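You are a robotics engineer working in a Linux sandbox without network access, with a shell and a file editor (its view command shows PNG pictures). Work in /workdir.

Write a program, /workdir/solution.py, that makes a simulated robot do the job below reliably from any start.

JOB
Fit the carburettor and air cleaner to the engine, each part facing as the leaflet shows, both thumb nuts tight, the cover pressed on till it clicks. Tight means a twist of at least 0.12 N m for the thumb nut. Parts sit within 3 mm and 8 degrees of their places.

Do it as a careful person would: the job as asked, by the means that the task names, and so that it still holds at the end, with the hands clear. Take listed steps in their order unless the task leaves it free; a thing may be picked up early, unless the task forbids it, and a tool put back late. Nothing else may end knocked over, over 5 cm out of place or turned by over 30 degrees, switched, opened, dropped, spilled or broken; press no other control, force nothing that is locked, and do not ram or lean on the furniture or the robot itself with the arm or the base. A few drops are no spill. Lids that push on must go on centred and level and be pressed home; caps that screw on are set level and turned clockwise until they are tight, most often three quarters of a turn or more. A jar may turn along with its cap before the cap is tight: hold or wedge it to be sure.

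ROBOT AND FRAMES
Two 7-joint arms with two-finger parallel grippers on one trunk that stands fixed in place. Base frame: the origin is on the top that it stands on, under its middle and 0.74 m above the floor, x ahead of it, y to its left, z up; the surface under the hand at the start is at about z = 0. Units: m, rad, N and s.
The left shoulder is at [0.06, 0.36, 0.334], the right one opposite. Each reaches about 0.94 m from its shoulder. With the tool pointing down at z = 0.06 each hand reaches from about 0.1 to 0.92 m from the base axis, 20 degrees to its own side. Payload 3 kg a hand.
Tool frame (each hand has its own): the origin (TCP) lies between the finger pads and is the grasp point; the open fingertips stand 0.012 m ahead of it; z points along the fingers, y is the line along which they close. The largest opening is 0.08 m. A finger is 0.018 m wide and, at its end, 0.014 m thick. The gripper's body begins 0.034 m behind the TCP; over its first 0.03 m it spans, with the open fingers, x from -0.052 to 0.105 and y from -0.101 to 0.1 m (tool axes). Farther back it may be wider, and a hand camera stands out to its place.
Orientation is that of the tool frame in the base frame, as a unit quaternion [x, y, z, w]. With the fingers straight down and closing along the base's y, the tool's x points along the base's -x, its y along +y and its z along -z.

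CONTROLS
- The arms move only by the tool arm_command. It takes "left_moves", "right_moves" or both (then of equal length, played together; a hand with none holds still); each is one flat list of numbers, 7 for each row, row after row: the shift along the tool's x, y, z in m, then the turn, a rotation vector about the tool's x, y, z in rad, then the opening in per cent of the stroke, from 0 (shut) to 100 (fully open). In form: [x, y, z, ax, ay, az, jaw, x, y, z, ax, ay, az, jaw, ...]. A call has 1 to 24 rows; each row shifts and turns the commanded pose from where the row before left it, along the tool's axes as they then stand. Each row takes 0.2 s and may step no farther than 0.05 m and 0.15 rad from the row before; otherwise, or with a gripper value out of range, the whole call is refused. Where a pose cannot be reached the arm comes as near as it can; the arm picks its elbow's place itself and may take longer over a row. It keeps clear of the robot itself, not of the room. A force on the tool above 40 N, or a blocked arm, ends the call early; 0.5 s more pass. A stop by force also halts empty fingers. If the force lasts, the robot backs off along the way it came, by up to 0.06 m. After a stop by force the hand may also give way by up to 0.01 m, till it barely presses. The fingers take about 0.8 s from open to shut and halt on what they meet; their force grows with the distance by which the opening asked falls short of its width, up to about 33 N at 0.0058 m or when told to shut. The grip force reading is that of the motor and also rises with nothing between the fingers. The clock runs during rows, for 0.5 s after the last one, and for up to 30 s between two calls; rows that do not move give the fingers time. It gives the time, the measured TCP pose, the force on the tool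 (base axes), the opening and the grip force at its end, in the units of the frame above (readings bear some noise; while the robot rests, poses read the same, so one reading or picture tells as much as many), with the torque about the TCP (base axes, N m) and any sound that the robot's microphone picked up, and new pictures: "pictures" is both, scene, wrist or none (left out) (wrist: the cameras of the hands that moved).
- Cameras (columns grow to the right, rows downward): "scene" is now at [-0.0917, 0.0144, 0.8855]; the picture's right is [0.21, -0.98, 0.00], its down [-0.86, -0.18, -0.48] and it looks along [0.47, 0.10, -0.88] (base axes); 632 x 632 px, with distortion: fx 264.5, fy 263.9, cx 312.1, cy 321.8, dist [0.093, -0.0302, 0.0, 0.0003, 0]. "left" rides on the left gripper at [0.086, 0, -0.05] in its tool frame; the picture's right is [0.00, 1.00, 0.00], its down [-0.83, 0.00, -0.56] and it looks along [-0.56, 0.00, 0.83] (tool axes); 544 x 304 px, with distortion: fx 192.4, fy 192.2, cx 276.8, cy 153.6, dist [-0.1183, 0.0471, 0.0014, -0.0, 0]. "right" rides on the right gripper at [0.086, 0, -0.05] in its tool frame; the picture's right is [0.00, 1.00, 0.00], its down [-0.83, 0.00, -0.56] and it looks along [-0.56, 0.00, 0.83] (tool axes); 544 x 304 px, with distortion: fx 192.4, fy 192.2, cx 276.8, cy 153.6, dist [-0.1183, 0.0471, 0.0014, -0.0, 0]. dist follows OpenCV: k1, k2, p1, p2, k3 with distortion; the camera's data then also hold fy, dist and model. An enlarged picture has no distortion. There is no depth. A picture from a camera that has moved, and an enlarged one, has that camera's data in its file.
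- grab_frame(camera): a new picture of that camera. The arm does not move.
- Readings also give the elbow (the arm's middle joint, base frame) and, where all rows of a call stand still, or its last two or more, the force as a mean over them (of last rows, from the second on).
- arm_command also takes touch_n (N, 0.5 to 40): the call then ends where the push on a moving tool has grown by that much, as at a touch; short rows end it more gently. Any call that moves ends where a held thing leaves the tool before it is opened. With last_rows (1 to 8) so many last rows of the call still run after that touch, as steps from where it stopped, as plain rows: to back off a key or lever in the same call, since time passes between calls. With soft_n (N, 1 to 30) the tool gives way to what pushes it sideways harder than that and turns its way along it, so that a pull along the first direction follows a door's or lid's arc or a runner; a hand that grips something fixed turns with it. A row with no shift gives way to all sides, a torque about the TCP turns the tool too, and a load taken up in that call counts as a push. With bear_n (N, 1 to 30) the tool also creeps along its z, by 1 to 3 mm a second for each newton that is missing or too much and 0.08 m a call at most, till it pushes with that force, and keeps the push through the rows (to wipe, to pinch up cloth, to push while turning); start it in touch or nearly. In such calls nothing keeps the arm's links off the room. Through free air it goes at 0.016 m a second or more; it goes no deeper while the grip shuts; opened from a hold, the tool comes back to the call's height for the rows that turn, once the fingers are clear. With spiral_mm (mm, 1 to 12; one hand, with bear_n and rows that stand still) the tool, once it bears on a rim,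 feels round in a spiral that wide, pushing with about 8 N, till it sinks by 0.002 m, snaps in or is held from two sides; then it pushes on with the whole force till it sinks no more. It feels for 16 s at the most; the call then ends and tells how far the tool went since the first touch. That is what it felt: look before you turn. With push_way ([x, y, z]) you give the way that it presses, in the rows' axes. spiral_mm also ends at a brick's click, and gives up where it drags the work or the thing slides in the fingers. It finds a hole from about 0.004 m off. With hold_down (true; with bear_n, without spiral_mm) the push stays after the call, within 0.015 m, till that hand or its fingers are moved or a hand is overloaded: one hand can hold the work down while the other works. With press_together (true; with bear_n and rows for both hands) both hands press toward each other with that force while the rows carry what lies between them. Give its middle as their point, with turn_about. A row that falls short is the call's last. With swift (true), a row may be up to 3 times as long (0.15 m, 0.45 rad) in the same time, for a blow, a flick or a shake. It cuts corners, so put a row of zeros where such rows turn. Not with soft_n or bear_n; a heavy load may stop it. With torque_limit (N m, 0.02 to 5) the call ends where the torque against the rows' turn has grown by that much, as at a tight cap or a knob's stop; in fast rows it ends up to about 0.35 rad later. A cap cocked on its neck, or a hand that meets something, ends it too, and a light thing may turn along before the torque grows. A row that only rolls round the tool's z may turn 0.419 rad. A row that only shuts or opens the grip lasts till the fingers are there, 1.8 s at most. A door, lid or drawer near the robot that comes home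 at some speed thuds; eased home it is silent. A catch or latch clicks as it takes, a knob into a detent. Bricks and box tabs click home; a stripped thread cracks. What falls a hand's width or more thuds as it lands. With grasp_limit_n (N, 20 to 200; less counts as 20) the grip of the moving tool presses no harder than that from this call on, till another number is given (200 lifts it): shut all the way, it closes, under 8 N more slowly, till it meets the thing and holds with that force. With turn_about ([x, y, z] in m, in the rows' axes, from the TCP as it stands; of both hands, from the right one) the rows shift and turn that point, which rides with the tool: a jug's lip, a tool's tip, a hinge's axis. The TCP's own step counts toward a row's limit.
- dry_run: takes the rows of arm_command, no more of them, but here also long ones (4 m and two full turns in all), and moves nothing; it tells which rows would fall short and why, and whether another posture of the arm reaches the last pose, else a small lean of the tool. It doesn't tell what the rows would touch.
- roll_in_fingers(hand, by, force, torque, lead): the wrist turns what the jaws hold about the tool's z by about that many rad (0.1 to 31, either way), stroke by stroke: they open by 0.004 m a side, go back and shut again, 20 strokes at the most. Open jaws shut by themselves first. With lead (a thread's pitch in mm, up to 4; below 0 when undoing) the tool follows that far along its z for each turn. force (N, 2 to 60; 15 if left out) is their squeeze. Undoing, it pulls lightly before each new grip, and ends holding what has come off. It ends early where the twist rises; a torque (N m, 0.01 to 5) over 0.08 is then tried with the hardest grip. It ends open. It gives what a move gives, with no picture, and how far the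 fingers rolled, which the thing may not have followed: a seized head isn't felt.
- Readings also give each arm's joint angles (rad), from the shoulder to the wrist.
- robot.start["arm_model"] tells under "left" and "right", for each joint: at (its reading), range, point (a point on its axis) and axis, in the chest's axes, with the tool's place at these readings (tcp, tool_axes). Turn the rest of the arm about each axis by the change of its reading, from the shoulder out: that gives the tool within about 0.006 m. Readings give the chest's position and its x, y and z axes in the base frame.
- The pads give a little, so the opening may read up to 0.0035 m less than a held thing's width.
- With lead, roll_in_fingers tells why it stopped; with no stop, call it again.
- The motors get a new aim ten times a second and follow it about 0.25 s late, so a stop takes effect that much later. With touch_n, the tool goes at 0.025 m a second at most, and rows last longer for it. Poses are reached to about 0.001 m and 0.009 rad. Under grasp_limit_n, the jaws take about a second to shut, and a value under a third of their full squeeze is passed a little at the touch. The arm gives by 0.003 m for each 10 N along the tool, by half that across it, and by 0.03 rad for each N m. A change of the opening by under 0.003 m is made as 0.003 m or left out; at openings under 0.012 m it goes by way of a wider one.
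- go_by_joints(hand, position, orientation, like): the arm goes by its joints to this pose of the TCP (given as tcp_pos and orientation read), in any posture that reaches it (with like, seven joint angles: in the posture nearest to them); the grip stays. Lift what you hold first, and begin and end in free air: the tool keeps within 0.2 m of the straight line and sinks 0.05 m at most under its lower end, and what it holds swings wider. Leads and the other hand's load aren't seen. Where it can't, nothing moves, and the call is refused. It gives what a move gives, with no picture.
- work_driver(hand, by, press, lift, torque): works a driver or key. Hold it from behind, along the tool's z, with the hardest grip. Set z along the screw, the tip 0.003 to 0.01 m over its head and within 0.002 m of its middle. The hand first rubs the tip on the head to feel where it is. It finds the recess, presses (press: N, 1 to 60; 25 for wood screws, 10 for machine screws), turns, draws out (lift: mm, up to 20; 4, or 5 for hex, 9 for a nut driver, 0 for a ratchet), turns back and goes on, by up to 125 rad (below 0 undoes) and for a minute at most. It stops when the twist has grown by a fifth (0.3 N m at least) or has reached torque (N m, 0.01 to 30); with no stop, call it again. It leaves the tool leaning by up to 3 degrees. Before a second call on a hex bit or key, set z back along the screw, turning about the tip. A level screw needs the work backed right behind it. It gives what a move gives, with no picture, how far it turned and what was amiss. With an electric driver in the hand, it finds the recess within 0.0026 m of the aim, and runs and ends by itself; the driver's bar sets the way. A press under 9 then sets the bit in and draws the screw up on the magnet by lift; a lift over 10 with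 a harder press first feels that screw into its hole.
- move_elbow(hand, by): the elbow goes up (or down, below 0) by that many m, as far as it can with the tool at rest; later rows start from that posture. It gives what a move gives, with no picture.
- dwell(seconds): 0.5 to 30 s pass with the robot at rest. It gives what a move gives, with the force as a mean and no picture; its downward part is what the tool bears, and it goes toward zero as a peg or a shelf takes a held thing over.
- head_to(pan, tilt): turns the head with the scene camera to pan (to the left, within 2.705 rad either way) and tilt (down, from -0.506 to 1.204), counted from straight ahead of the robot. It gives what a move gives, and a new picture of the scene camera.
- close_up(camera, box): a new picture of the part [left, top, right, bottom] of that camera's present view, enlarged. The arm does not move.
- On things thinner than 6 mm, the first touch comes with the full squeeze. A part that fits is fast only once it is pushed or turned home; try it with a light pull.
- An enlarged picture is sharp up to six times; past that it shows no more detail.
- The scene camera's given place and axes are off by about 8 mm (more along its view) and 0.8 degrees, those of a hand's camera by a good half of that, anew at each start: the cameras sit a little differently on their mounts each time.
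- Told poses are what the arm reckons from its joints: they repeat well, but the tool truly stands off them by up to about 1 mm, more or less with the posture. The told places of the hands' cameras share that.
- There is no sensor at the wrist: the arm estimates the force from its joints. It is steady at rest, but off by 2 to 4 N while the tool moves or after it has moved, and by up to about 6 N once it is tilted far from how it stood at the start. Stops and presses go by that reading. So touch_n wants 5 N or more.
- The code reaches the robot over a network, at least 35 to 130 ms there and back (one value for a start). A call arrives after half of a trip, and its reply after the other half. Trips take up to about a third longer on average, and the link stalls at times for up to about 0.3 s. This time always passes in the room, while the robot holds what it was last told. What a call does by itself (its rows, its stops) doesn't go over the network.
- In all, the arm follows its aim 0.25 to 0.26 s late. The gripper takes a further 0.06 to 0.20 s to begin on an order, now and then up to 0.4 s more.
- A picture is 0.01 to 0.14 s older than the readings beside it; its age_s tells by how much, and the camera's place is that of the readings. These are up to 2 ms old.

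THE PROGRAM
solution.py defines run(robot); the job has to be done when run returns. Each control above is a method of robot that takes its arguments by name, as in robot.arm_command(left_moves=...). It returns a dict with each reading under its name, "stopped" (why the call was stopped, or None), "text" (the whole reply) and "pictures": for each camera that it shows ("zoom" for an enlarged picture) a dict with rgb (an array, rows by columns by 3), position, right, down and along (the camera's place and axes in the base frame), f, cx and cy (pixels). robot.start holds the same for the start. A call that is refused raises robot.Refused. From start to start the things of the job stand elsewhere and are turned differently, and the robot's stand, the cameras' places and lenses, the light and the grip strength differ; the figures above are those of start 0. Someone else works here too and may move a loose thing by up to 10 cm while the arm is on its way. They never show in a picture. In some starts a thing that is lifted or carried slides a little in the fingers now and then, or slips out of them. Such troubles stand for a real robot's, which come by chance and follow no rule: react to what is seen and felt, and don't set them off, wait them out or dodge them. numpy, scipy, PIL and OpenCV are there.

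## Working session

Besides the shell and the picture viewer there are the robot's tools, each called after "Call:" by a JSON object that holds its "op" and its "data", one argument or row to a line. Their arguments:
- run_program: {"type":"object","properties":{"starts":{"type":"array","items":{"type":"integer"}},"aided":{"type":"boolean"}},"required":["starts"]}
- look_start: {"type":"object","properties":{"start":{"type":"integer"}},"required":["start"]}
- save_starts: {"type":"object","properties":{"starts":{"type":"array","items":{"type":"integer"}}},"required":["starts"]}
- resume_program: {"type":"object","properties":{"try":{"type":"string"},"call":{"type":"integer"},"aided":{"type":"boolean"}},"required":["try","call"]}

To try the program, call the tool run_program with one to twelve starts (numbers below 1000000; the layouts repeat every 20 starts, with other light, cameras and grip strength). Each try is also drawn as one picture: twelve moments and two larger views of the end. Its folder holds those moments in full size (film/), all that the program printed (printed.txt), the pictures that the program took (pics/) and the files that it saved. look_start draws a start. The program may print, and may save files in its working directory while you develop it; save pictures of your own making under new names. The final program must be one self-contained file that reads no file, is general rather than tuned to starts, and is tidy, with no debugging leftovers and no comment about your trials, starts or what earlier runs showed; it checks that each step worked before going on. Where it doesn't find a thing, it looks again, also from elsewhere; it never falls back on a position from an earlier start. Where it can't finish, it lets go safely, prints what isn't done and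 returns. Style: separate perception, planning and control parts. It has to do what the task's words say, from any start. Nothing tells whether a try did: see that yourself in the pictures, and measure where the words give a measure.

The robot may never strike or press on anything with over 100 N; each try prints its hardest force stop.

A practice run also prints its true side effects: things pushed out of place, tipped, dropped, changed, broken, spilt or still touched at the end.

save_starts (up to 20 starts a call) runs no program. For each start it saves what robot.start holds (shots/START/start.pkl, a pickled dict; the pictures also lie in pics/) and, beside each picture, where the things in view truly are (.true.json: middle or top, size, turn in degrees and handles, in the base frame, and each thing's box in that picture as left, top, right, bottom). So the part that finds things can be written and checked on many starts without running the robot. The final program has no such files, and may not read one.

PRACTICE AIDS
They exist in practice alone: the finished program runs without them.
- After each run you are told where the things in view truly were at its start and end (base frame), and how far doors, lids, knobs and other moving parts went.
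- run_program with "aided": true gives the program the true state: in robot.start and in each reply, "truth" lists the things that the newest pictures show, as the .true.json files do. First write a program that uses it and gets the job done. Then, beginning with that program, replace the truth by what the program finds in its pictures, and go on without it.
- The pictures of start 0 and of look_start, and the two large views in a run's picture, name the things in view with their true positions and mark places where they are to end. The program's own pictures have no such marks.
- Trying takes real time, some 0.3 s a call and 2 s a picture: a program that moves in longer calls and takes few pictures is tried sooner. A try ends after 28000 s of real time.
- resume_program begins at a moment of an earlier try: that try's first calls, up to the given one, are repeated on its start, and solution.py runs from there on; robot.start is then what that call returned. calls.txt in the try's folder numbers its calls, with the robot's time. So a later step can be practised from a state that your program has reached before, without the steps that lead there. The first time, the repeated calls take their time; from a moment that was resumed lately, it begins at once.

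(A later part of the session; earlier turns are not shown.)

```bash
cd /workdir && cat src/f_job.py
```

```text
# =============================================================================
# The job
# =============================================================================

ATTEMPTS = 12
# Where the hands look over the bench from: ahead of the robot, and aside from the engine.
OVERVIEWS = ((0.365, -0.24), (0.365, 0.24), (0.33, 0.05), (0.33, -0.05), (0.33, 0.42), (0.33, -0.42),
             (0.45, -0.15), (0.45, 0.15))
STROKE_TURN, STROKES = 10 * ROW_ROLL, 18
# Where else to try a part that lands on a rim: along the camera's line of sight, then across it.
PROBES = np.array([(0, 0), (-1.3, 0), (1.3, 0), (0, -1.3), (0, 1.3), (-2.6, 0), (2.6, 0)]) * MM


class GiveUp(Exception):
    """The job cannot be finished."""


@dataclass
class Load:
    """The part in the working hand."""
    part: Part
    grip: Grip
    hold: np.ndarray        # the tool's pose in the part's frame
    tries: int = 0          # how often it has been offered to the engine


class Job:
    def __init__(self, robot):
        self.scene = Scene()
        self.planner = Planner(robot.start, self.scene)
        self.hands = {side: Hand(robot, side) for side in SIDES}
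        self.hand = self.hands['right']     # the one at work
        self.way_out = []                   # poses that lead it back up to free air
        self.load = None
        self.calibrated, self.parked, self.done = set(), set(), []

    def run(self):
        self.persist('engine', self.survey)
        for step in LEAFLET:
            self.fit(step)
            self.done.append(step)

    def fit(self, step):
        self.persist(step.shape.name, partial(self.attempt, step))

    def persist(self, name, task):
        """Does the task, and after a setback takes stock and does it again."""
        for attempt in range(ATTEMPTS):
            try:
                if attempt:
                    self.recover()
                return task()
            except Setback as setback:
                print(f'{name}: {setback}')
        raise GiveUp(f'too many setbacks with the {name}')

    def recover(self):
        """Finds out whether the part is still in the hand, and lifts the hand clear."""
        if self.load:
            self.hand.rest()
            if not self.is_gripping(self.load.grip):
                self.load.part.pose, self.load = None, None
        if not self.load and self.hand.jaws == 0:
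            self.hand.open(self.hand.opening + 8 * MM)
        self.withdraw()

    def stand_down(self):
        """Puts down what is in the hand, on the board or else where it is, and lifts the hand clear."""
        for measure in (self.recover, self.set_down, self.let_go, self.withdraw):
            try:
                measure()
            except (Setback, GiveUp, self.hand.robot.Refused) as why:
                print(f'While clearing the hand: {why}.')

    def let_go(self):
        """Lowers the load straight down till it touches something, and leaves it there."""
        if self.load:
            self.way_out = [self.hand.aim]
            self.hand.feel(shift(z=-self.hand.aim[2, 3]) @ self.hand.aim)
            self.hand.open(self.load.grip.release)
            self.load = None

    # ---- getting about ------------------------------------------------------

    def withdraw(self):
        """Lifts the hand along the way out. If the robot itself is in the way, shifts that for the next try."""
        hand = self.hand
        way = [pose for pose in self.way_out if pose[2, 3] > hand.pose[2, 3]]
        try:
            for stops, speed in ((way[:1], STEADY), (way[1:], FAST)):
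                if stops:
                    hand.glide(*stops, speed=speed)
        except Setback:
            if hand.hindered:
                aside = shift(*0.015 * self.planner.outward(hand.pose), 3 * MM)
                self.way_out = [aside @ pose for pose in (hand.aim, *way)]
            raise
        self.way_out = []

    def go(self, hand, pose):
        joints = self.planner.chains[hand.side].posture(pose)
        return joints is not None and hand.travel(pose, joints)

    def park(self, side):
        if side not in self.parked:
            self.go(self.hands[side], shift(0.3, 0.66 * SIDES[side], 0.38) @ pointing_down(0.9 * SIDES[side]))
            self.parked.add(side)

    def take_turn(self, side):
        """Puts one hand to work, with the other out of its way."""
        self.withdraw()
        self.park(next(other for other in SIDES if other != side))
        self.parked.discard(side)
        self.hand = self.hands[side]
        if side not in self.calibrated and self.scene.engine is not None:
            self.calibrate()
        return self.hand

    # ---- looking ------------------------------------------------------------

    def overview(self, side, x, y):
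        """The whole picture of a hand's camera from high over a place on the bench, or None."""
        hand = self.take_turn(side)
        return hand.look() if self.go(hand, shift(x, y, 0.42) @ pointing_down(0, 0.35)) else None

    def look_at(self, shape, pose, margin):
        return self.hand.look(apply(pose, shape.hull), margin)

    def screens(self):
        """What may hide the engine from the camera, apart from the fingers."""
        return [(self.load.part.shape.solids, self.hand.pose @ inverse(self.load.hold))] if self.load else []

    def survey(self):
        self.find_engine()
        self.scene.bench = self.scene.engine

    def find_engine(self):
        scene, shape = self.scene, self.scene.assembly()
        for side, y in (('right', -0.1), ('left', 0.1), ('right', -0.3), ('left', 0.3)):
            view = self.overview(side, 0.365, y)
            for spot in colour_spots(view, 'blue', 0.11, 0.02)[:2] if view else ():
                spot[2] = FLANGE_Z
                if not self.go(self.hand, self.planner.viewpoint(side, spot, 0.34)):
                    continue
                view = self.hand.look(spot, 0.07 + shape.radius)
                sighting = identify(shape, view, spot, 0.07)
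                if sighting.sure:
                    flange = match(shape, view, [levelled(sighting.pose, sighting.pose[2, 3])], 0.012, UPRIGHT).pose
                    scene.move_engine(face_engine(self.hand.look(spot, 0.18), levelled(flange, FLANGE_Z)))
                    return self.calibrate()
        raise GiveUp('the engine is not to be seen')

    def calibrate(self):
        """Finds how the camera sits on the hand, from views of the flange from several sides."""
        hand, engine, shape = self.hand, self.scene.engine, self.scene.assembly()
        target = engine[:3, 3] + (0, 0, STUD_HEIGHT * MM / 2)
        views, flanges = [], []
        for distance, yaw, pitch, angle in ((0.34, 0, 0.35, 12), (0.21, -75, 0, 38), (0.22, 0, -0.1, 32),
                                            (0.21, 105, 0, 38), (0.24, 20, 0.3, 52), (0.26, -40, 0.1, 30),
                                            (0.26, 60, 0.1, 30)):
            if len(views) == 5:
                break
            if self.go(hand, self.planner.viewpoint(hand.side, target, distance, yaw * DEG, pitch, angle * DEG)):
                view = self.look_at(shape, engine, 0.025)
                sighting = match(shape, view, [engine @ turn(z=a) for a in (-0.06, 0, 0.06)], 0.03, UPRIGHT)
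                if sighting.sure:
                    views.append(view)
                    flanges.append(sighting.pose)
        if len(views) < 3:
            raise GiveUp(f'the {hand.side} camera does not make out the flange')
        hand.mount, flange = find_mount(shape, views, flanges)
        self.scene.move_engine(nearest_twin(ENGINE, levelled(flange, FLANGE_Z), engine))
        self.calibrated.add(hand.side)

    def search(self):
        """Looks over the bench from one place after another, and then on and against the things
        that stand there, till all parts are found."""
        scene = self.scene
        for on_top, (x, y) in product((False, True), OVERVIEWS):
            missing = [part for part in scene.parts if part.pose is None]
            if not missing:
                return
            view = self.overview('left' if y > 0 else 'right', x, scene.bench[1, 3] + y)
            if view:
                view.balance(scene.bench)
                self.hand.cast = view.cast
                for part in sorted(missing, key=lambda part: -part.shape.radius):
                    self.seek(part, self.planner.haunts(part.shape, view, on_top))

    def seek(self, part, spots):
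        """Zooms in on the spots till one of them is the part."""
        shape, scene = part.shape, self.scene
        kin = [other for other in scene.stack() + scene.loose() if other.shape is shape]
        slack, merit = 0.008 + shape.radius / 2, 0.0
        for spot in spots:
            view = self.hand.look(spot, shape.radius + slack)
            sighting = identify(shape, view, spot, slack)
            middle = apply(sighting.pose, shape.middle[None])
            known = any(np.linalg.norm(other.middle - middle) < 0.014 for other in kin)
            if sighting.sure and sighting.merit > merit and not known and not view.hides(middle):
                part.pose, merit = lift_onto_bench(shape, view, sighting.pose, scene.bench), sighting.merit
            if merit > 0.95:
                return

    def sight_engine(self):
        """Measures again where the engine stands."""
        shape, engine = self.scene.assembly(), self.scene.engine
        sighting = match(shape, self.look_at(shape, engine, 0.008), [engine], 0.008, STANDING, self.screens())
        if sighting.support < 0.55:
            self.set_down()
            self.find_engine()
            raise Setback('the engine was not where it had been')
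        trust = 0.4 if is_near(sighting.pose, engine, 1.5 * MM, 2 * DEG) else 1.0
        self.scene.move_engine(levelled(between(engine, sighting.pose, trust), FLANGE_Z))

    def sight_load(self):
        """Measures how the part sits in the fingers."""
        load, shape = self.load, self.load.part.shape
        pose = self.hand.pose @ inverse(load.hold)
        view = self.look_at(shape, pose, 0.008)
        swung = [self.hand.pose @ turn(y=angle * DEG) @ inverse(load.hold) for angle in (0, -8, 8, -18, 18, -32, 32)]
        sighting = better(refine(shape, [view], pose), match(shape, view, [pose], 0.004))
        if sighting.support < 0.8:
            sighting = better(sighting, match(shape, view, swung, 0.012), 0.1)
        if not sighting.sure:
            load.tries += 1
            raise Setback('it is not in the fingers as it should be')
        seen = nearest_twin(shape, end_for_end(shape, view, sighting.pose), pose)
        if is_near(seen, pose, 1.2 * MM, 2.5 * DEG):
            seen = refine(shape, [view], pose, CLAMPED).pose
        load.hold = inverse(seen) @ self.hand.pose
        if not is_near(seen, pose, 6 * MM, 8 * DEG):
            raise Setback('it has shifted in the fingers')

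    def sight_seated(self, part):
        """The pose of a part on the engine, or None if it is not seen there."""
        shape, seat = part.shape, self.scene.seat(part.step)
        screens = [(self.scene.assembly(part).solids, self.scene.engine)]
        guesses = [shift(z=rise * MM) @ seat for rise in (0, 6, 12, 20, 30, 40, 50)]
        for yaw in (None, -50, 50):
            if yaw is None or self.go(self.hand, self.planner.viewpoint(
                    self.hand.side, part.middle, 0.17 + shape.radius, yaw * DEG, 0, 40 * DEG)):
                view = self.hand.look(apply(np.array(guesses)[[0, 2]], shape.hull).reshape(-1, 3), 0.008)
                sighting = better(*(refine(shape, [view], guess, SLIDING, screens) for guess in guesses[:2]), 0.03)
                if sighting.support < 0.8:
                    sighting = better(sighting, match(shape, view, guesses, 0.004, SLIDING, screens), 0.03)
                if sighting.sure and sighting.colour > 0.15:
                    return sighting.pose
        return None

    # ---- the steps ----------------------------------------------------------

    def attempt(self, step):
        if self.load and self.load.part.shape is not step.shape:
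            self.set_down()
        if not self.load:
            self.search()
        spare = [part for part in self.scene.parts if part.shape is step.shape and part.step in (None, step)]
        part = self.load.part if self.load else min(spare, key=lambda part: (not part.step, part.pose is None))
        if not part.step:
            if not self.load:
                self.fetch(part, step)
            self.insert(step)
        pose = self.sight_seated(part)
        if pose is None:
            part.step = part.pose = None
            raise Setback('it is not on the engine')
        if step.shape is NUT:
            self.tighten(part, pose)
        elif not is_near(pose, self.scene.seat(step), 2.5 * MM, 6 * DEG) or not self.has_caught(part):
            self.push_home(part)

    def has_caught(self, part):
        return part.shape is not COVER or self.hand.clicked

    def fetch(self, part, step):
        """Picks the part up for the engine. Where it lies too awkwardly, lays it or a neighbour out afresh."""
        if part.pose is None:
            raise GiveUp(f'the {part.shape.name} is not to be found')
        if self.take(part, self.planner.to_engine(step)):
            return
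        for moved in (part, *self.scene.neighbours(part)):
            if any(self.take(moved, errand) for errand in self.planner.to_board(moved)):
                self.set_down()
                self.inspect(moved)
                raise Setback(f'the {moved.shape.name} had to be laid out afresh')
        part.misses = []
        self.inspect(part)
        raise Setback('there is no way to take hold of it')

    def take(self, part, errand):
        """Picks the part up in a way that suits the errand. Returns whether there is one."""
        for fetch in self.planner.transfers(part, errand):
            if self.approach(part, fetch):
                self.pick(part, fetch)
                return True
        return False

    def inspect(self, part):
        """Takes a close look at a loose part."""
        hand = self.take_turn('left' if part.pose[1, 3] > self.scene.bench[1, 3] else 'right')
        pose, part.pose = part.pose, None
        for pitch in (0.1, 0.35, 0.6):
            if self.go(hand, self.planner.viewpoint(hand.side, pose[:3, 3], 0.33, 0, pitch)):
                view = self.look_at(part.shape, pose, 0.02)
                sighting = track(part.shape, view, pose, 0.015)
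                if sighting.sure:
                    part.pose = lift_onto_bench(part.shape, view, sighting.pose, self.scene.bench)
                return

    def approach(self, part, fetch):
        """Takes the hand to the top of the way down. Returns whether the arm can go all of it."""
        hand = self.take_turn(fetch.side)
        grasp = part.pose @ fetch.hold
        return hand.travel(fetch.gate, fetch.joints) and hand.can_follow(
            [grasp @ shift(z=-HOVER), grasp @ shift(z=5 * MM)])

    def pick(self, part, fetch):
        hand, shape, grip, planned, views = self.hand, part.shape, fetch.grip, part.pose, []
        hand.jaws, hand.clicked, hand.dropped = grip.opening, False, False
        part.misses.append(planned @ fetch.hold)
        for back, move in ((HOVER, partial(hand.glide, speed=FAST)), (NEAR, partial(self.descend, force=NUDGE))):
            self.way_out.insert(0, hand.aim)
            move(part.pose @ fetch.hold @ shift(z=-back))
            views.append(self.look_at(shape, part.pose, 0.015))
            sighting = track(shape, views[-1], part.pose, 0.012)
            if not sighting.sure:
                part.pose = None
                raise Setback('it is no longer where it was')
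            if len(views) > 1:
                joint = better(*(refine(shape, views, pose) for pose in (sighting.pose, part.pose)))
                sighting = better(settle(shape, views, joint), sighting, 0.15)
            part.pose = nearest_twin(shape, lift_onto_bench(shape, views[-1], sighting.pose, self.scene.bench), planned)
            clear = self.planner.clear_hold(part, grip, fetch.ideal)
            if not clear or not is_near(part.pose, planned, 0.015, 12 * DEG):
                raise Setback('it lies otherwise than it seemed')
        grasp = part.pose @ clear[0]
        hand.glide(grasp @ shift(z=-0.8 * NEAR), speed=SLOW)
        if grip.bottoms:
            self.descend(grasp, speed=CREEP, beyond=5 * MM)
            hand.glide(shift(z=-2 * MM) @ hand.aim, speed=CREEP)
        else:
            self.descend(grasp)
        # The fingers centre the part between them.
        hold = inverse(part.pose) @ hand.pose @ shift(y=(inverse(hand.pose) @ grasp)[1, 3])
        hand.shut(shape.squeeze)
        if not self.is_gripping(grip):
            raise Setback('the fingers did not close on it')
        self.load, part.misses = Load(part, grip, hold), []
        self.way_out.insert(0, shift(z=12 * MM) @ hand.aim)
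        self.withdraw()

    def descend(self, target, force=TOUCH, speed=SLOW, beyond=0.0):
        """Feels the empty hand down to the target. A touch on the way puts the loose parts in doubt."""
        self.hand.feel(target @ shift(z=beyond), force, speed)
        if (inverse(target) @ self.hand.pose)[2, 3] > -2.5 * MM:
            return
        if not self.hand.stopped:
            raise Setback('the arm fell short')
        for part in self.scene.loose():
            part.pose = None
        raise Setback('the fingers touched something on the way down')

    def is_gripping(self, grip):
        return not self.hand.dropped and -5 < self.hand.opening / MM - grip.width < 2.5

    def deliver(self, errand):
        """Takes the load to the top of the way down to its goal. Returns that way, or None."""
        hand, load = self.hand, self.load
        delivery = self.planner.delivery(hand.side, load.part, load.grip, load.hold, errand)
        if delivery and hand.travel(delivery.gate, delivery.joints) and hand.can_follow(
                [shift(z=delivery.drop) @ delivery.goal @ load.hold]):
            return delivery
        return None

    def set_down(self):
        """Puts the load on a free spot of the board."""
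        hand, load = self.hand, self.load
        if not load:
            return
        self.withdraw()
        delivery = next(filter(None, map(self.deliver, self.planner.to_board(load.part))), None)
        if not delivery:
            raise GiveUp(f'there is no room to put the {load.part.shape.name} down')
        tool = shift(z=delivery.drop) @ delivery.goal @ load.hold
        self.way_out = [tool @ shift(z=-HOVER), delivery.gate]
        hand.glide(shift(z=HOVER) @ tool, shift(z=NEAR) @ tool)
        hand.feel(shift(z=-3 * MM) @ tool)
        hand.open(load.grip.release)
        load.part.pose, self.load = delivery.goal, None
        load.part.layings += 1
        self.withdraw()

    def insert(self, step):
        hand, scene, load = self.hand, self.scene, self.load
        part = load.part
        delivery = load.tries < 2 and self.deliver(self.planner.to_engine(step))
        if not delivery:
            self.set_down()
            raise Setback('it needs a fresh grip')
        self.sight_load()
        self.sight_engine()
        goal = nearest_twin(part.shape, scene.seat(step), delivery.goal)
        entry = shift(z=scene.top() + ENTRY - goal[2, 3]) @ goal
        self.way_out = [shift(z=rise) @ entry @ load.hold for rise in (0.03, GATE)]
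        hand.glide(self.way_out[0], shift(z=0.004) @ entry @ load.hold)
        load.tries += 1
        if not self.lower(step, goal, entry[2, 3], delivery.drop):
            raise Setback('it does not find its place')
        if part.shape is COVER:
            hand.feel(shift(z=-0.025) @ hand.aim, PRESS, CREEP)
        hand.open(load.grip.release)
        self.load, part.step, part.pose = None, step, scene.seat(step)
        self.withdraw()

    def lower(self, step, goal, height, drop):
        """Lowers the load from a height, a little aside after each miss. Returns whether it went on."""
        hand, load, shape = self.hand, self.load, step.shape
        guided = FLANGE_Z + step.guided * MM
        for probe in PROBES:
            self.sight_load()
            aside = frame(turn(z=heading(hand.pose))[:3, :2] @ probe) @ goal
            above = shift(z=height - goal[2, 3]) @ aside @ load.hold
            hand.glide(above, speed=SLOW)
            bottom = goal[2, 3] + drop - (0 if drop else 3 * MM)
            hand.feel(shift(z=max(bottom - height, -ENTRY - 5 * MM)) @ above, NUDGE, CREEP)
            if shape.fold:      # where one hole misses its stud, the part swings in the fingers
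                self.sight_load()
            if not hand.stopped:
                hand.feel(shift(z=bottom - height) @ above, NUDGE)
            level = (hand.pose @ inverse(load.hold) @ frame(shape.middle))[2, 3] - shape.height / 2
            if not hand.stopped or level < guided or not self.is_gripping(load.grip):
                return True
            height = min(height, level + ENTRY)
            hand.glide(shift(z=height - level) @ hand.aim, speed=SLOW)
        return False

    def push_home(self, part):
        """Pushes a part on the engine down with the shut fingers, and feels whether it is seated."""
        hand, way = self.hand, self.planner.push(self.hand.side, part)
        if not way or not hand.travel(way.gate, way.joints):
            raise Setback('it is out of reach for a push')
        hand.open(0.0)
        above = shift(z=way.gate[2, 3] - way.goal[2, 3]) @ way.goal
        self.way_out = [above]
        hand.glide(above)
        hand.feel(shift(z=-0.02) @ way.goal, PRESS if part.shape is COVER else NUDGE)
        if hand.pose[2, 3] > way.goal[2, 3] + 1 * MM or not self.has_caught(part):
            raise Setback('it will not go home')
        self.withdraw()

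    def tighten(self, part, nut):
        hand, chain = self.hand, self.planner.chains[self.hand.side]
        seat = self.scene.seat(part.step)
        reach = seat[:2, 3] - chain.shoulder[:2]
        tool = frame(seat[:3, 3] + (0, 0, NUT.height + 2 * MM)) @ pointing_down(np.arctan2(reach[1], reach[0]))
        gate = shift(z=0.07) @ tool
        if not self.go(hand, gate):
            raise Setback('the nut is out of reach')
        hand.jaws = NUT.grips[0].release + 2 * MM
        self.way_out = [gate]
        hand.glide(shift(z=0.025) @ tool)
        nut = match(NUT, self.look_at(NUT, nut, 0.008), [levelled(nut, nut[2, 3])], 0.003, LEVEL).pose
        tool[:2, 3] = (nut[:2, 3] + seat[:2, 3]) / 2
        hand.glide(shift(z=0.022) @ tool, speed=SLOW)
        self.descend(tool)
        middle = (chain.low[6] + chain.high[6]) / 2
        hand.roll((middle - hand.joints[6]) * chain.roll_sense - STROKE_TURN / 2)
        sighting = match(NUT, self.look_at(NUT, nut, 0.008), [nut], 0.004, HEIGHT_KNOWN)
        heights = []
        while sighting.sure and len(heights) < STROKES:
            hand.stroke(STROKE_TURN, 1.0 * MM)
            sighting = refine(NUT, [self.look_at(NUT, sighting.pose, 0.008)], sighting.pose, SCREWING)
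            heights.append(sighting.pose[2, 3] - seat[2, 3])
            # The fingers twist it as hard as they can once they have slid round it for two strokes.
            if sighting.sure and len(heights) > 2 and heights[-3] - heights[-1] < 0.6 * MM and heights[-1] < 2.5 * MM:
                return self.withdraw()
        raise Setback('it is not seen to run down')


def run(robot):
    job = Job(robot)
    try:
        job.run()
    except (GiveUp, Setback, robot.Refused) as why:
        job.stand_down()
        left = ', '.join(step.shape.name for step in LEAFLET[len(job.done):])
        print(f'Stopped: {why}. Not fitted: {left}.')
    else:
        print('The carburettor and the air cleaner are fitted.')
```

```bash
cd /workdir; cat dev/ev.sh; cat dev/harness.py | head -120; ls runs/027_start120; dev/ev.sh 027_start120 300 700 | cut -c1-220 | head -230
```

```text
#!/bin/bash
# ev.sh RUN t0 t1 : events only
sed 's/ q \[[^]]*\]//; s/  */ /g; s/\[ /[/g; s/stopped in row/STOP/; s/the force on the tool changed by as much as was asked.*/touch/; s/; the commanded pose.*//; s/true tilt/T/' /workdir/runs/$1/log.txt | awk -v a=${2:-0} -v b=${3:-9999} '($1+0>=a && $1+0<=b)' | grep -E "${G:-PLAN|PRINT|STOP|stopped|heard|REFUSED|DRY|=====| v[0-9]+ }" | grep -v -E "${X:-pick refine|genexpr}" | cut -c1-${W:-170}


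# ---------------- development harness (not part of the final program) ----------------
import pickle, time, traceback, os, sys
np.set_printoptions(precision=1, suppress=True, linewidth=220)
START = int(os.getcwd().rsplit('start', 1)[-1]) if 'start' in os.getcwd() else -1
VIEWS, STATE = [], {'t': 0.0, 'truth': None, 'job': None}
NAMES = {'gasket': 'intake gasket', 'carburettor': 'new carburettor', 'filter element': 'pleated element', 'engine': 'short engine'}
def log(*a):
    with open('log.txt', 'a') as f: print('%6.1f' % STATE['t'], *a, file=f)
def extra(r):
    skip = ('time_s', 'left_', 'right_', 'chest', 'head', 'left joints', 'right joints', 'truth')
    return ' | '.join(l for l in r['text'].split('\n') if l and not l.startswith(skip))[:400]
class Spy:
    def __init__(s, robot): s.r, s.start, s.Refused, s.n = robot, robot.start, robot.Refused, 0
    def __getattr__(s, name):
        def call(**k):
            s.n += 1
            try: r = getattr(s.r, name)(**k)
            except s.Refused as e:
                log('#%d' % s.n, name, 'REFUSED', e); raise
            STATE['t'] = r.get('time_s', STATE['t'])
            if name == 'close_up': STATE['truth'] = r.get('truth'); return r
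            if name == 'dry_run':
                if 'every row is in reach' not in r['text']: log('#%d' % s.n, 'DRY', r['text'][:500].replace('\n', ' | '))
                return r
            if s.n == 1: log(sorted(r))
            side = k.get('hand') or ('left' if 'left_moves' in k else 'right')
            o = {a: b for a, b in k.items() if a not in ('left_moves', 'right_moves', 'hand', 'position', 'orientation', 'like')}
            log('#%d' % s.n, side[0], name[:3], len(k.get(side + '_moves', [])) // 7, o or '', 'p', np.array(r[side + '_tcp_pos']) * 1000, 'F', np.array(r[side + '_force']),
                'w %.1f g %.0f' % (r[side + '_gripper_width'] * 1000, r[side + '_grip_force']), 'q', np.array(r[side + '_joint angles']), extra(r))
            return r
        return call
_look = Hand.look
def look(self, *a, **k):
    v = _look(self, *a, **k); v.index = len(VIEWS); v.truth = STATE['truth']
    VIEWS.append(dict(jpg=cv2.imencode('.png', v.rgb, [cv2.IMWRITE_PNG_COMPRESSION, 1])[1], f=v.focal, cx=v.centre[0], cy=v.centre[1], tool=self.pose, width=self.opening, mount=self.mount, cast=self.cast,
                      side=self.side, tag=sys._getframe(2 if sys._getframe(1).f_code.co_name == 'look_at' else 1).f_code.co_name, truth=v.truth, t=STATE['t'], fits=[]))
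    return v
Hand.look = look
DEPTH = [0]
def spy_fit(fn):
    def call(shape, views, *a, **k):
        DEPTH[0] += 1
        try: s = fn(shape, views, *a, **k)
        finally: DEPTH[0] -= 1
        if DEPTH[0] == 0:
            v = views[-1] if isinstance(views, list) else views
            c = apply(s.pose, shape.middle[None])[0]; msg = ''
            ts = [t for t in v.truth or [] if t['name'] == NAMES.get(shape.name, shape.name)]
            if ts:
                t = min(ts, key=lambda t: np.linalg.norm(c - t['centre'])); tc = np.array(t['centre'])
                if shape.name == 'engine': tc += (0, -0.005, 0.008)
                if shape is BAFFLE: tc[2] -= 0.0112
                if shape is CARBURETTOR: tc -= s.pose[:3, :3] @ np.array([-0.002, -0.0075, 0])
                msg = 'ERR %s true tilt %s yaw %s' % ((c - tc) * 1000, t['tilt'], t['yaw'])
            log('   v%d' % v.index, sys._getframe(1).f_code.co_name, fn.__name__, shape.name, 'sup %.2f col %.2f' % (s.support, s.colour), c * 1000, 'tilt %.1f yaw %.1f' % (tilt(s.pose) / DEG, heading(s.pose) / DEG), msg)
            screens = k.get('screens', next((x for x in a if isinstance(x, list) and x and isinstance(x[0], tuple)), ()))
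            VIEWS[v.index]['fits'].append((shape.name if shape.name != 'engine' else len(STATE['job'].scene.stack()), s.pose, s.support, s.colour, screens))
        return s
    return call
match, identify, track, settle, refine = map(spy_fit, (match, identify, track, settle, refine))
_find_mount = find_mount
def find_mount(shape, views, flanges):
    DEPTH[0] += 1
    r = _find_mount(shape, views, flanges); sup = [refine(shape, [v], r[1], PINNED / 100).support for v in views]
    DEPTH[0] -= 1
    log('MOUNT', step_between(CAMERA_MOUNT, r[0]) * 1000, 'flange', r[1][:3, 3] * 1000, 'yaw %.2f' % (heading(r[1]) / DEG), 'support%', np.array(sup) * 100)
    return r
_approach = Job.approach
def approach(self, part, fetch):
    log('PLAN', part.shape.name, fetch.side, 'angle', fetch.grip.angle, 'relpitch %.0f tilt %.0f cost %.2f' % (180 - tilt(fetch.hold) / DEG, 180 - tilt(part.pose @ fetch.hold) / DEG, fetch.cost), fetch.joints)
    return _approach(self, part, fetch)
Job.approach = approach
_init = Job.__init__
def init(self, robot): _init(self, robot); STATE['job'] = self
Job.__init__ = init
_fit = Job.fit
def fit(self, step):
    log('=====', step.shape.name, 'cpu %.1f' % time.process_time(), 'real %.0f' % (time.time() - T0))
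    try: return _fit(self, step)
    finally: pickle.dump(VIEWS, open('views.pkl', 'wb'))
Job.fit = fit
_print = print
def print(*a, **k):
    if 'file' not in k: log('PRINT', *a)
    _print(*a, **k)
T0 = time.time()
_run = run
def run(robot):
    try: _run(Spy(robot))
    except Exception:
        log(traceback.format_exc()); _print(traceback.format_exc()[-300:])
    log('END cpu %.1f' % time.process_time(), 'real %.0f' % (time.time() - T0))
    pickle.dump(VIEWS, open('views.pkl', 'wb'))
calls.txt
film
film.png
log.txt
pics
printed.txt
solution.py
views.pkl
 302.4 v81 tighten match thumb nut sup 1.00 col 0.69 [375.3 128.6 172.5] tilt 0.0 yaw -90.5 ERR [0.3 0.6 1.5] T 0 yaw -83.0
 306.9 v82 tighten match thumb nut sup 0.99 col 0.52 [375.5 128.5 172.3] tilt 0.0 yaw -90.5 ERR [0.5 0.5 1.3] T 0 yaw -83.0
 313.1 v83 tighten refine thumb nut sup 0.98 col 0.54 [375.5 128.5 171.9] tilt 0.0 yaw -90.5 ERR [0.5 0.5 1.9] T 0 yaw 44.0
 319.2 v84 tighten refine thumb nut sup 0.99 col 0.56 [375.6 128.5 171.1] tilt 0.0 yaw -90.5 ERR [0.6 0.5 1.1] T 0 yaw 167.0
 325.2 v85 tighten refine thumb nut sup 0.99 col 0.58 [375.5 128.5 170.7] tilt 0.0 yaw -90.5 ERR [0.5 0.5 1.7] T 0 yaw -70.0
 331.3 v86 tighten refine thumb nut sup 0.96 col 0.58 [375.5 128.6 169.9] tilt 0.0 yaw -90.5 ERR [0.5 0.6 0.9] T 0 yaw 52.0
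 337.2 v87 tighten refine thumb nut sup 0.98 col 0.59 [375.4 128.6 169.4] tilt 0.0 yaw -90.5 ERR [0.4 0.6 1.4] T 0 yaw 176.0
 343.3 v88 tighten refine thumb nut sup 0.99 col 0.52 [375.5 128.5 168.7] tilt 0.0 yaw -90.5 ERR [0.5 0.5 1.7] T 0 yaw -62.0
 349.2 v89 tighten refine thumb nut sup 0.99 col 0.49 [375.5 128.5 168.2] tilt 0.0 yaw -90.5 ERR [0.5 0.5 1.2] T 0 yaw 64.0
 355.6 v90 tighten refine thumb nut sup 0.99 col 0.54 [375.5 128.5 167.8] tilt 0.0 yaw -90.5 ERR [0.5 0.5 1.8] T 0 yaw -174.0
 361.5 v91 tighten refine thumb nut sup 0.99 col 0.59 [375.4 128.5 166.9] tilt 0.0 yaw -90.5 ERR [0.4 0.5 1.9] T 0 yaw -49.0
 367.9 v92 tighten refine thumb nut sup 0.97 col 0.51 [375.5 128.5 166.6] tilt 0.0 yaw -90.5 ERR [0.5 0.5 1.6] T 0 yaw -95.0
 373.8 v93 tighten refine thumb nut sup 1.00 col 0.60 [375.5 128.4 166.8] tilt 0.0 yaw -90.5 ERR [0.5 0.4 1.8] T 0 yaw -97.0
 379.0 ===== thumb nut cpu 15.1 real 1020
 379.0 PLAN thumb nut left angle 0 relpitch 82 tilt 31 cost 3.22 [1. -0.4 0.2 2.5 -0.3 1.4 1.2]
 391.9 v94 pick track thumb nut sup 0.98 col 0.53 [205. 205.1 9.8] tilt 89.5 yaw 90.2 ERR [-1. -0.9 1.8] T 90 yaw -90.0
 391.9 PRINT thumb nut: it lies otherwise than it seemed
 395.2 PLAN thumb nut right angle 0 relpitch 97 tilt 8 cost 1.91 [1.2 0.1 -0. 2. 0.1 1.1 1.1]
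 407.1 v95 pick track thumb nut sup 0.97 col 0.49 [205.9 206.2 9.1] tilt 89.2 yaw 89.7 ERR [-0.1 0.2 1.1] T 90 yaw -90.0
 410.2 v96 pick track thumb nut sup 1.00 col 0.35 [205.8 206. 9.1] tilt 89.1 yaw 90.4 ERR [-0.2 0. 1.1] T 90 yaw -90.0
 410.2 v96 pick settle thumb nut sup 0.97 col 0.36 [206. 206.1 8.8] tilt 89.2 yaw 90.1 ERR [0. 0.1 0.8] T 90 yaw -90.0
 425.1 #297 r arm 6 {'touch_n': 7.0} p [414.8 -40.9 25.4] F [0.6 -0.6 1.6] w 15.1 g 34 STOP 6 (right hand): touch
 430.9 v97 inspect track thumb nut sup 0.94 col 0.71 [414.1 -38.7 19.7] tilt 89.4 yaw 179.6 ERR [-0.9 0.3 1.7] T 90 yaw 0.0
 430.9 PRINT thumb nut: the thumb nut had to be laid out afresh
 430.9 PLAN thumb nut right angle 0 relpitch 82 tilt 7 cost 1.24 [0.6 -0.2 0.1 2.4 0.1 0.9 -1. ]
 439.2 v98 pick track thumb nut sup 0.97 col 0.93 [414.6 -38.5 18.7] tilt 89.2 yaw -179.8 ERR [-0.4 0.5 0.7] T 90 yaw 0.0
 442.4 v99 pick track thumb nut sup 1.00 col 0.69 [414.9 -38.9 19. ] tilt 88.9 yaw 179.9 ERR [-0.1 0.1 1. ] T 90 yaw 0.0
 442.4 v99 pick settle thumb nut sup 0.98 col 0.69 [414.8 -38.6 18.8] tilt 89.1 yaw -179.8 ERR [-0.2 0.4 0.8] T 90 yaw 0.0
 457.0 #317 r arm 6 {'touch_n': 7.0} p [414.4 -110. 28.5] F [2.9 -2. 0. ] w 15.1 g 34 STOP 6 (right hand): touch
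 464.0 v100 inspect track thumb nut sup 0.86 col 1.00 [420.8 -102.9 15.5] tilt 20.2 yaw 125.0 ERR [3.8 2.1 -3.5] T 0 yaw 13.0
 464.0 PRINT thumb nut: the thumb nut had to be laid out afresh
 464.0 PLAN thumb nut right angle 0 relpitch 12 tilt 8 cost 1.28 [0.8 -0.4 -0.2 2.6 -0.1 0.8 0.1]
 467.4 v101 pick track thumb nut sup 0.93 col 0.89 [416.2 -105.6 21.9] tilt 23.5 yaw 125.6 ERR [-0.8 -0.6 2.9] T 0 yaw 13.0
 470.3 v102 pick track thumb nut sup 0.90 col 0.91 [414.7 -107.5 21.2] tilt 20.4 yaw 124.8 ERR [-2.3 -2.5 2.2] T 0 yaw 13.0
 470.3 v102 pick settle thumb nut sup 0.75 col 0.96 [418.5 -104.5 18.5] tilt 19.7 yaw 126.1 ERR [1.5 0.5 -0.5] T 0 yaw 13.0
 478.6 #334 r go_ 0 p [430.6 17.6 306. ] F [0.5 -1.2 0.4] w 0.0 g 26 heard: thud | stopped (right hand): the held thing left the tool
 478.6 PRINT thumb nut: stopped (right hand): the held thing left the tool
 482.7 v104 seek identify thumb nut sup 0.83 col 0.84 [417.1 2.2 19.4] tilt 82.4 yaw 70.5 ERR [-3.9 -0.8 1.4] T 90 yaw 3.0
 482.7 PLAN thumb nut left angle 0 relpitch 52 tilt 30 cost 2.32 [0.5 0.3 0.2 1.7 0.1 1.6 -2.8]
 493.8 v105 pick track thumb nut sup 1.00 col 0.98 [421.2 1.9 19.7] tilt 90.7 yaw -176.2 ERR [0.2 -1.1 1.7] T 90 yaw 3.0
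 493.8 PRINT thumb nut: it lies otherwise than it seemed
 496.8 PLAN thumb nut right angle 0 relpitch 98 tilt 12 cost 2.00 [0.8 -0.2 -0. 2.5 -0.1 0.7 -0.8]
 509.7 v106 pick track thumb nut sup 0.98 col 1.00 [420.5 3.4 19.2] tilt 90.7 yaw -176.8 ERR [-0.5 0.4 1.2] T 90 yaw 3.0
 512.9 v107 pick track thumb nut sup 1.00 col 0.78 [420.1 4.4 18.2] tilt 88.3 yaw -175.7 ERR [-0.9 1.4 0.2] T 90 yaw 3.0
 512.9 v107 pick settle thumb nut sup 0.95 col 0.83 [420.3 3.7 18.7] tilt 89.9 yaw -176.0 ERR [-0.7 0.7 0.7] T 90 yaw 3.0
 512.9 PRINT thumb nut: it lies otherwise than it seemed
 515.8 PLAN thumb nut right angle 0 relpitch 90 tilt 27 cost 3.21 [0.6 0.3 0. 1.8 0.2 1.5 0.5]
 522.7 v108 pick track thumb nut sup 1.00 col 0.56 [421.1 3.7 20.6] tilt 88.4 yaw -176.8 ERR [0.1 0.7 2.6] T 90 yaw 3.0
 525.6 v109 pick track thumb nut sup 1.00 col 0.49 [420.6 3.5 20.4] tilt 87.6 yaw -177.0 ERR [-0.4 0.5 2.4] T 90 yaw 3.0
 525.6 v109 pick settle thumb nut sup 0.98 col 0.53 [421.1 3.5 19.4] tilt 89.2 yaw -176.7 ERR [0.1 0.5 1.4] T 90 yaw 3.0
 540.5 #369 r arm 6 {'touch_n': 7.0} p [406.3 -32.5 27.7] F [0.3 -0.6 -0.3] w 16.7 g 34 STOP 6 (right hand): touch
 546.9 v110 inspect track thumb nut sup 0.93 col 0.86 [406.3 -32.4 17. ] tilt 88.8 yaw -72.4 ERR [-0.7 -0.4 -1. ] T 90 yaw 108.0
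 546.9 PRINT thumb nut: the thumb nut had to be laid out afresh
 546.9 PLAN thumb nut right angle 0 relpitch 82 tilt 10 cost 1.95 [0.9 -0.3 -0.1 2.5 0.1 0.8 0.4]
 552.9 v111 pick track thumb nut sup 1.00 col 0.75 [406.6 -32.1 18.9] tilt 89.1 yaw -72.7 ERR [-0.4 -0.1 0.9] T 90 yaw 108.0
 555.8 v112 pick track thumb nut sup 0.24 col 0.00 [408.3 -23. 26.2] tilt 96.2 yaw -59.9 ERR [53.3 59. 8.2] T 90 yaw -168.0
 555.8 PRINT thumb nut: it is no longer where it was
 560.7 v114 seek identify thumb nut sup 0.99 col 0.77 [353.9 -81.8 19.2] tilt 89.3 yaw 11.2 ERR [-1.1 0.2 1.2] T 90 yaw -168.0
 560.7 PLAN thumb nut left angle 0 relpitch 38 tilt 52 cost 3.10 [1.2 0.9 -0.1 0.7 -0.2 2.3 -0.4]
 571.7 v115 pick track thumb nut sup 1.00 col 0.89 [354.5 -83.3 20. ] tilt 88.8 yaw 11.8 ERR [-0.5 -1.3 2. ] T 90 yaw -168.0
 574.7 v116 pick track thumb nut sup 0.99 col 0.52 [354.7 -83. 20.6] tilt 89.1 yaw 12.1 ERR [-0.3 -1. 2.6] T 90 yaw -168.0
 574.7 v116 pick settle thumb nut sup 0.99 col 0.52 [354.5 -82.9 19. ] tilt 88.7 yaw 11.5 ERR [-0.5 -0.9 1. ] T 90 yaw -168.0
 587.0 #398 l go_ 0 p [419.2 492.2 254.2] F [-1.9 -0.4 3.5] w 0.0 g 26 heard: thud | stopped (left hand): the held thing left the tool
 587.0 PRINT thumb nut: stopped (left hand): the held thing left the tool
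 602.2 v119 seek identify thumb nut sup 0.99 col 0.92 [425.5 454.7 21.1] tilt 91.5 yaw 27.4 ERR [-0.5 -1.3 3.1] T 90 yaw -154.0
 602.2 PLAN thumb nut left angle 0 relpitch 60 tilt 32 cost 1.70 [0.2 -0.3 -0.1 2.4 -0.5 1.3 -0.8]
 610.6 v120 pick track thumb nut sup 1.00 col 0.75 [427.5 455. 21.6] tilt 89.0 yaw 26.8 ERR [1.5 -1. 3.6] T 90 yaw -154.0
 613.6 v121 pick track thumb nut sup 0.95 col 0.86 [427.1 455.6 20.4] tilt 90.4 yaw 24.9 ERR [1.1 -0.4 2.4] T 90 yaw -154.0
 613.6 v121 pick settle thumb nut sup 0.90 col 0.90 [427.1 455.2 18.8] tilt 90.9 yaw 25.0 ERR [1.1 -0.8 0.8] T 90 yaw -154.0
 619.6 #418 l arm 8 p [447.3 410.4 185.8] F [0.8 -1.2 0.6] w 0.0 g 27 STOP 5 (left hand): the held thing left the tool
 619.6 PRINT thumb nut: STOP 5 (left hand): the held thing left the tool
 635.2 v124 seek identify thumb nut sup 0.88 col 0.94 [467.3 391.4 20.8] tilt 91.0 yaw 41.3 ERR [0.3 -1.6 2.8] T 90 yaw -138.0
 635.2 PLAN thumb nut left angle 0 relpitch 82 tilt 8 cost 1.97 [2.1 0.5 -2.2 2.5 0.4 1.1 2. ]
 645.3 v125 pick track thumb nut sup 0.99 col 0.93 [467. 391. 19.1] tilt 89.4 yaw 41.7 ERR [0. -2. 1.1] T 90 yaw -138.0
 648.4 v126 pick track thumb nut sup 1.00 col 0.26 [467.6 390.6 19.6] tilt 89.4 yaw 41.8 ERR [0.6 -2.4 1.6] T 90 yaw -138.0
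 648.4 v126 pick settle thumb nut sup 1.00 col 0.28 [467.2 390.9 19.3] tilt 89.5 yaw 41.7 ERR [0.2 -2.1 1.3] T 90 yaw -138.0
 655.0 #440 go_by_joints REFUSED it found no way there; nothing moved
 664.8 #444 l arm 6 {'touch_n': 7.0} p [415.2 490.2 29.8] F [-1.1 -1.3 4.3] w 14.8 g 34 STOP 6 (left hand): touch
 673.8 v127 inspect track thumb nut sup 1.00 col 1.00 [422.2 492.8 14.7] tilt 20.1 yaw -74.7 ERR [5.2 0.8 -4.3] T 0 yaw 21.0
 673.8 PRINT thumb nut: the thumb nut had to be laid out afresh
 673.8 PLAN thumb nut left angle 0 relpitch 22 tilt 2 cost 1.31 [-0.3 -0.4 -0.1 2.6 -0. 1. -0. ]
 677.0 v128 pick track thumb nut sup 0.89 col 1.00 [425.3 493.9 12.2] tilt 26.8 yaw -74.6 ERR [8.3 1.9 -6.8] T 0 yaw 21.0
 680.2 v129 pick track thumb nut sup 1.00 col 0.99 [416.3 491.5 20.1] tilt 0.0 yaw -74.2 ERR [-0.7 -0.5 1.1] T 0 yaw 21.0
 680.2 v129 pick settle thumb nut sup 1.00 col 0.99 [417.4 491.7 19.3] tilt 1.9 yaw -75.1 ERR [0.4 -0.3 0.3] T 0 yaw 21.0
 680.2 PRINT thumb nut: it lies otherwise than it seemed
 683.3 PRINT Stopped: too many setbacks with the thumb nut. Not fitted: thumb nut, filter element, pre-filter sleeve, filter cover.
```

```bash
cd /workdir && python3 dev/vw.py 5 027_start120 100 101 102 127 128 && cat dev/off.py dev/vw.py | head -90
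```

```text
import pickle,sys,time,glob
exec(''.join(open(f'/workdir/src/{n}.py').read() for n in('a_geometry','b_catalogue','c_perception','d_planning')))
np.set_printoptions(precision=2,suppress=True,linewidth=170)
SH={'intake gasket':GASKET,'insulator block':INSULATOR,'baffle plate':BAFFLE,'new carburettor':CARBURETTOR,'filter base':BASE,'thumb nut':NUT,'pleated element':ELEMENT,'pre-filter sleeve':SLEEVE,'filter cover':COVER,'short engine':ENGINE}
def mk(z,mount=None): return View(z,frame(z['p'],z['R']),z['width'],CAMERA_MOUNT if mount is None else mount,np.zeros(3,np.float32))
def overlay(view,shape,pose,up=2,screens=()):
    im=cv2.resize(view.rgb,None,fx=up,fy=up,interpolation=cv2.INTER_CUBIC)
    e=visible_edges(shape,pose,view,screens); px,n=project_edges(view,inverse(view.camera)@pose,e)
    pixel=view.pixel_size(pose[:3,3]); off,f=nearest_edges(view,px,n,max(0.7e-3/pixel,1.5)); g=max(1,.35e-3/pixel)
    for p,o,k in zip(px,off,f): cv2.circle(im,tuple(np.round(((p+.5)*up-.5)*16).astype(int)),20,(0,255,255) if k and abs(o)<1.3*g else (255,0,255),-1,cv2.LINE_AA,4)
    return im,(px+.5)*up
def crop(im,px,size=300,pad=0.12):
    lo,hi=px.min(0),px.max(0); c=(lo+hi)/2; h=max(hi-lo)*(.5+pad); s=size/2/h
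    return cv2.warpAffine(im,np.array([[s,0,size/2-s*c[0]],[0,s,size/2-s*c[1]]]),(size,size),flags=cv2.INTER_AREA)
def tile(ims,cols,name='pics/a.png'):
    ims=list(ims)
    while len(ims)%cols: ims.append(ims[0]*0)
    cv2.imwrite('/workdir/'+name,np.vstack([np.hstack(ims[k:k+cols]) for k in range(0,len(ims),cols)])[...,::-1])
def label(im,t):
    im=im.copy(); cv2.putText(im,t,(3,13),0,0.45,(0,0,0),3); cv2.putText(im,t,(3,13),0,0.45,(255,255,255),1); return im
# vw.py RUN cols idx... : views with their fitted models
exec(open('/workdir/dev/off.py').read())
BY={s.name:s for s in SH.values()}
STEPS=list(LEAFLET)
def load(run):
    STEPS[:]=[s for s in LEAFLET if s.shape is not NUT or '= thumb nut' in open(f'/workdir/runs/{run}/log.txt').read()]
    V=pickle.load(open(f'/workdir/runs/{run}/views.pkl','rb'))
    for d in V: d['rgb']=cv2.imdecode(d['jpg'],1)
    return V
def view(d): return View(d,d['tool'],d['width'],d['mount'],d.get('cast',np.zeros(3,np.float32)))
def panel(d,t,size=400,plain=False):
    v=view(d)
    if d['fits'] and not plain:
        name,pose,sup,col,scr=d['fits'][-1]; im,_=overlay(v,BY[name] if name in BY else assembly(tuple(STEPS[:name])),pose,2,scr); t+=' %s %.2f %.2f'%(name,sup,col)
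    else: im=cv2.resize(v.rgb,None,fx=2,fy=2,interpolation=cv2.INTER_CUBIC)
    out=cv2.resize(im,(size,size*9//16),interpolation=cv2.INTER_AREA)
    return label(out,t+' '+d['tag'])
if __name__=='__main__':
    cols=int(sys.argv[1]); ims=[]
    for a in sys.argv[2:]:
        if '_' in a: V=load(a); run=a.split('start')[1]
        else: ims.append(panel(V[int(a.rstrip('p'))],f'{run}/{a}',min(1600//cols,800),a.endswith('p')))
    tile(ims,cols)
```

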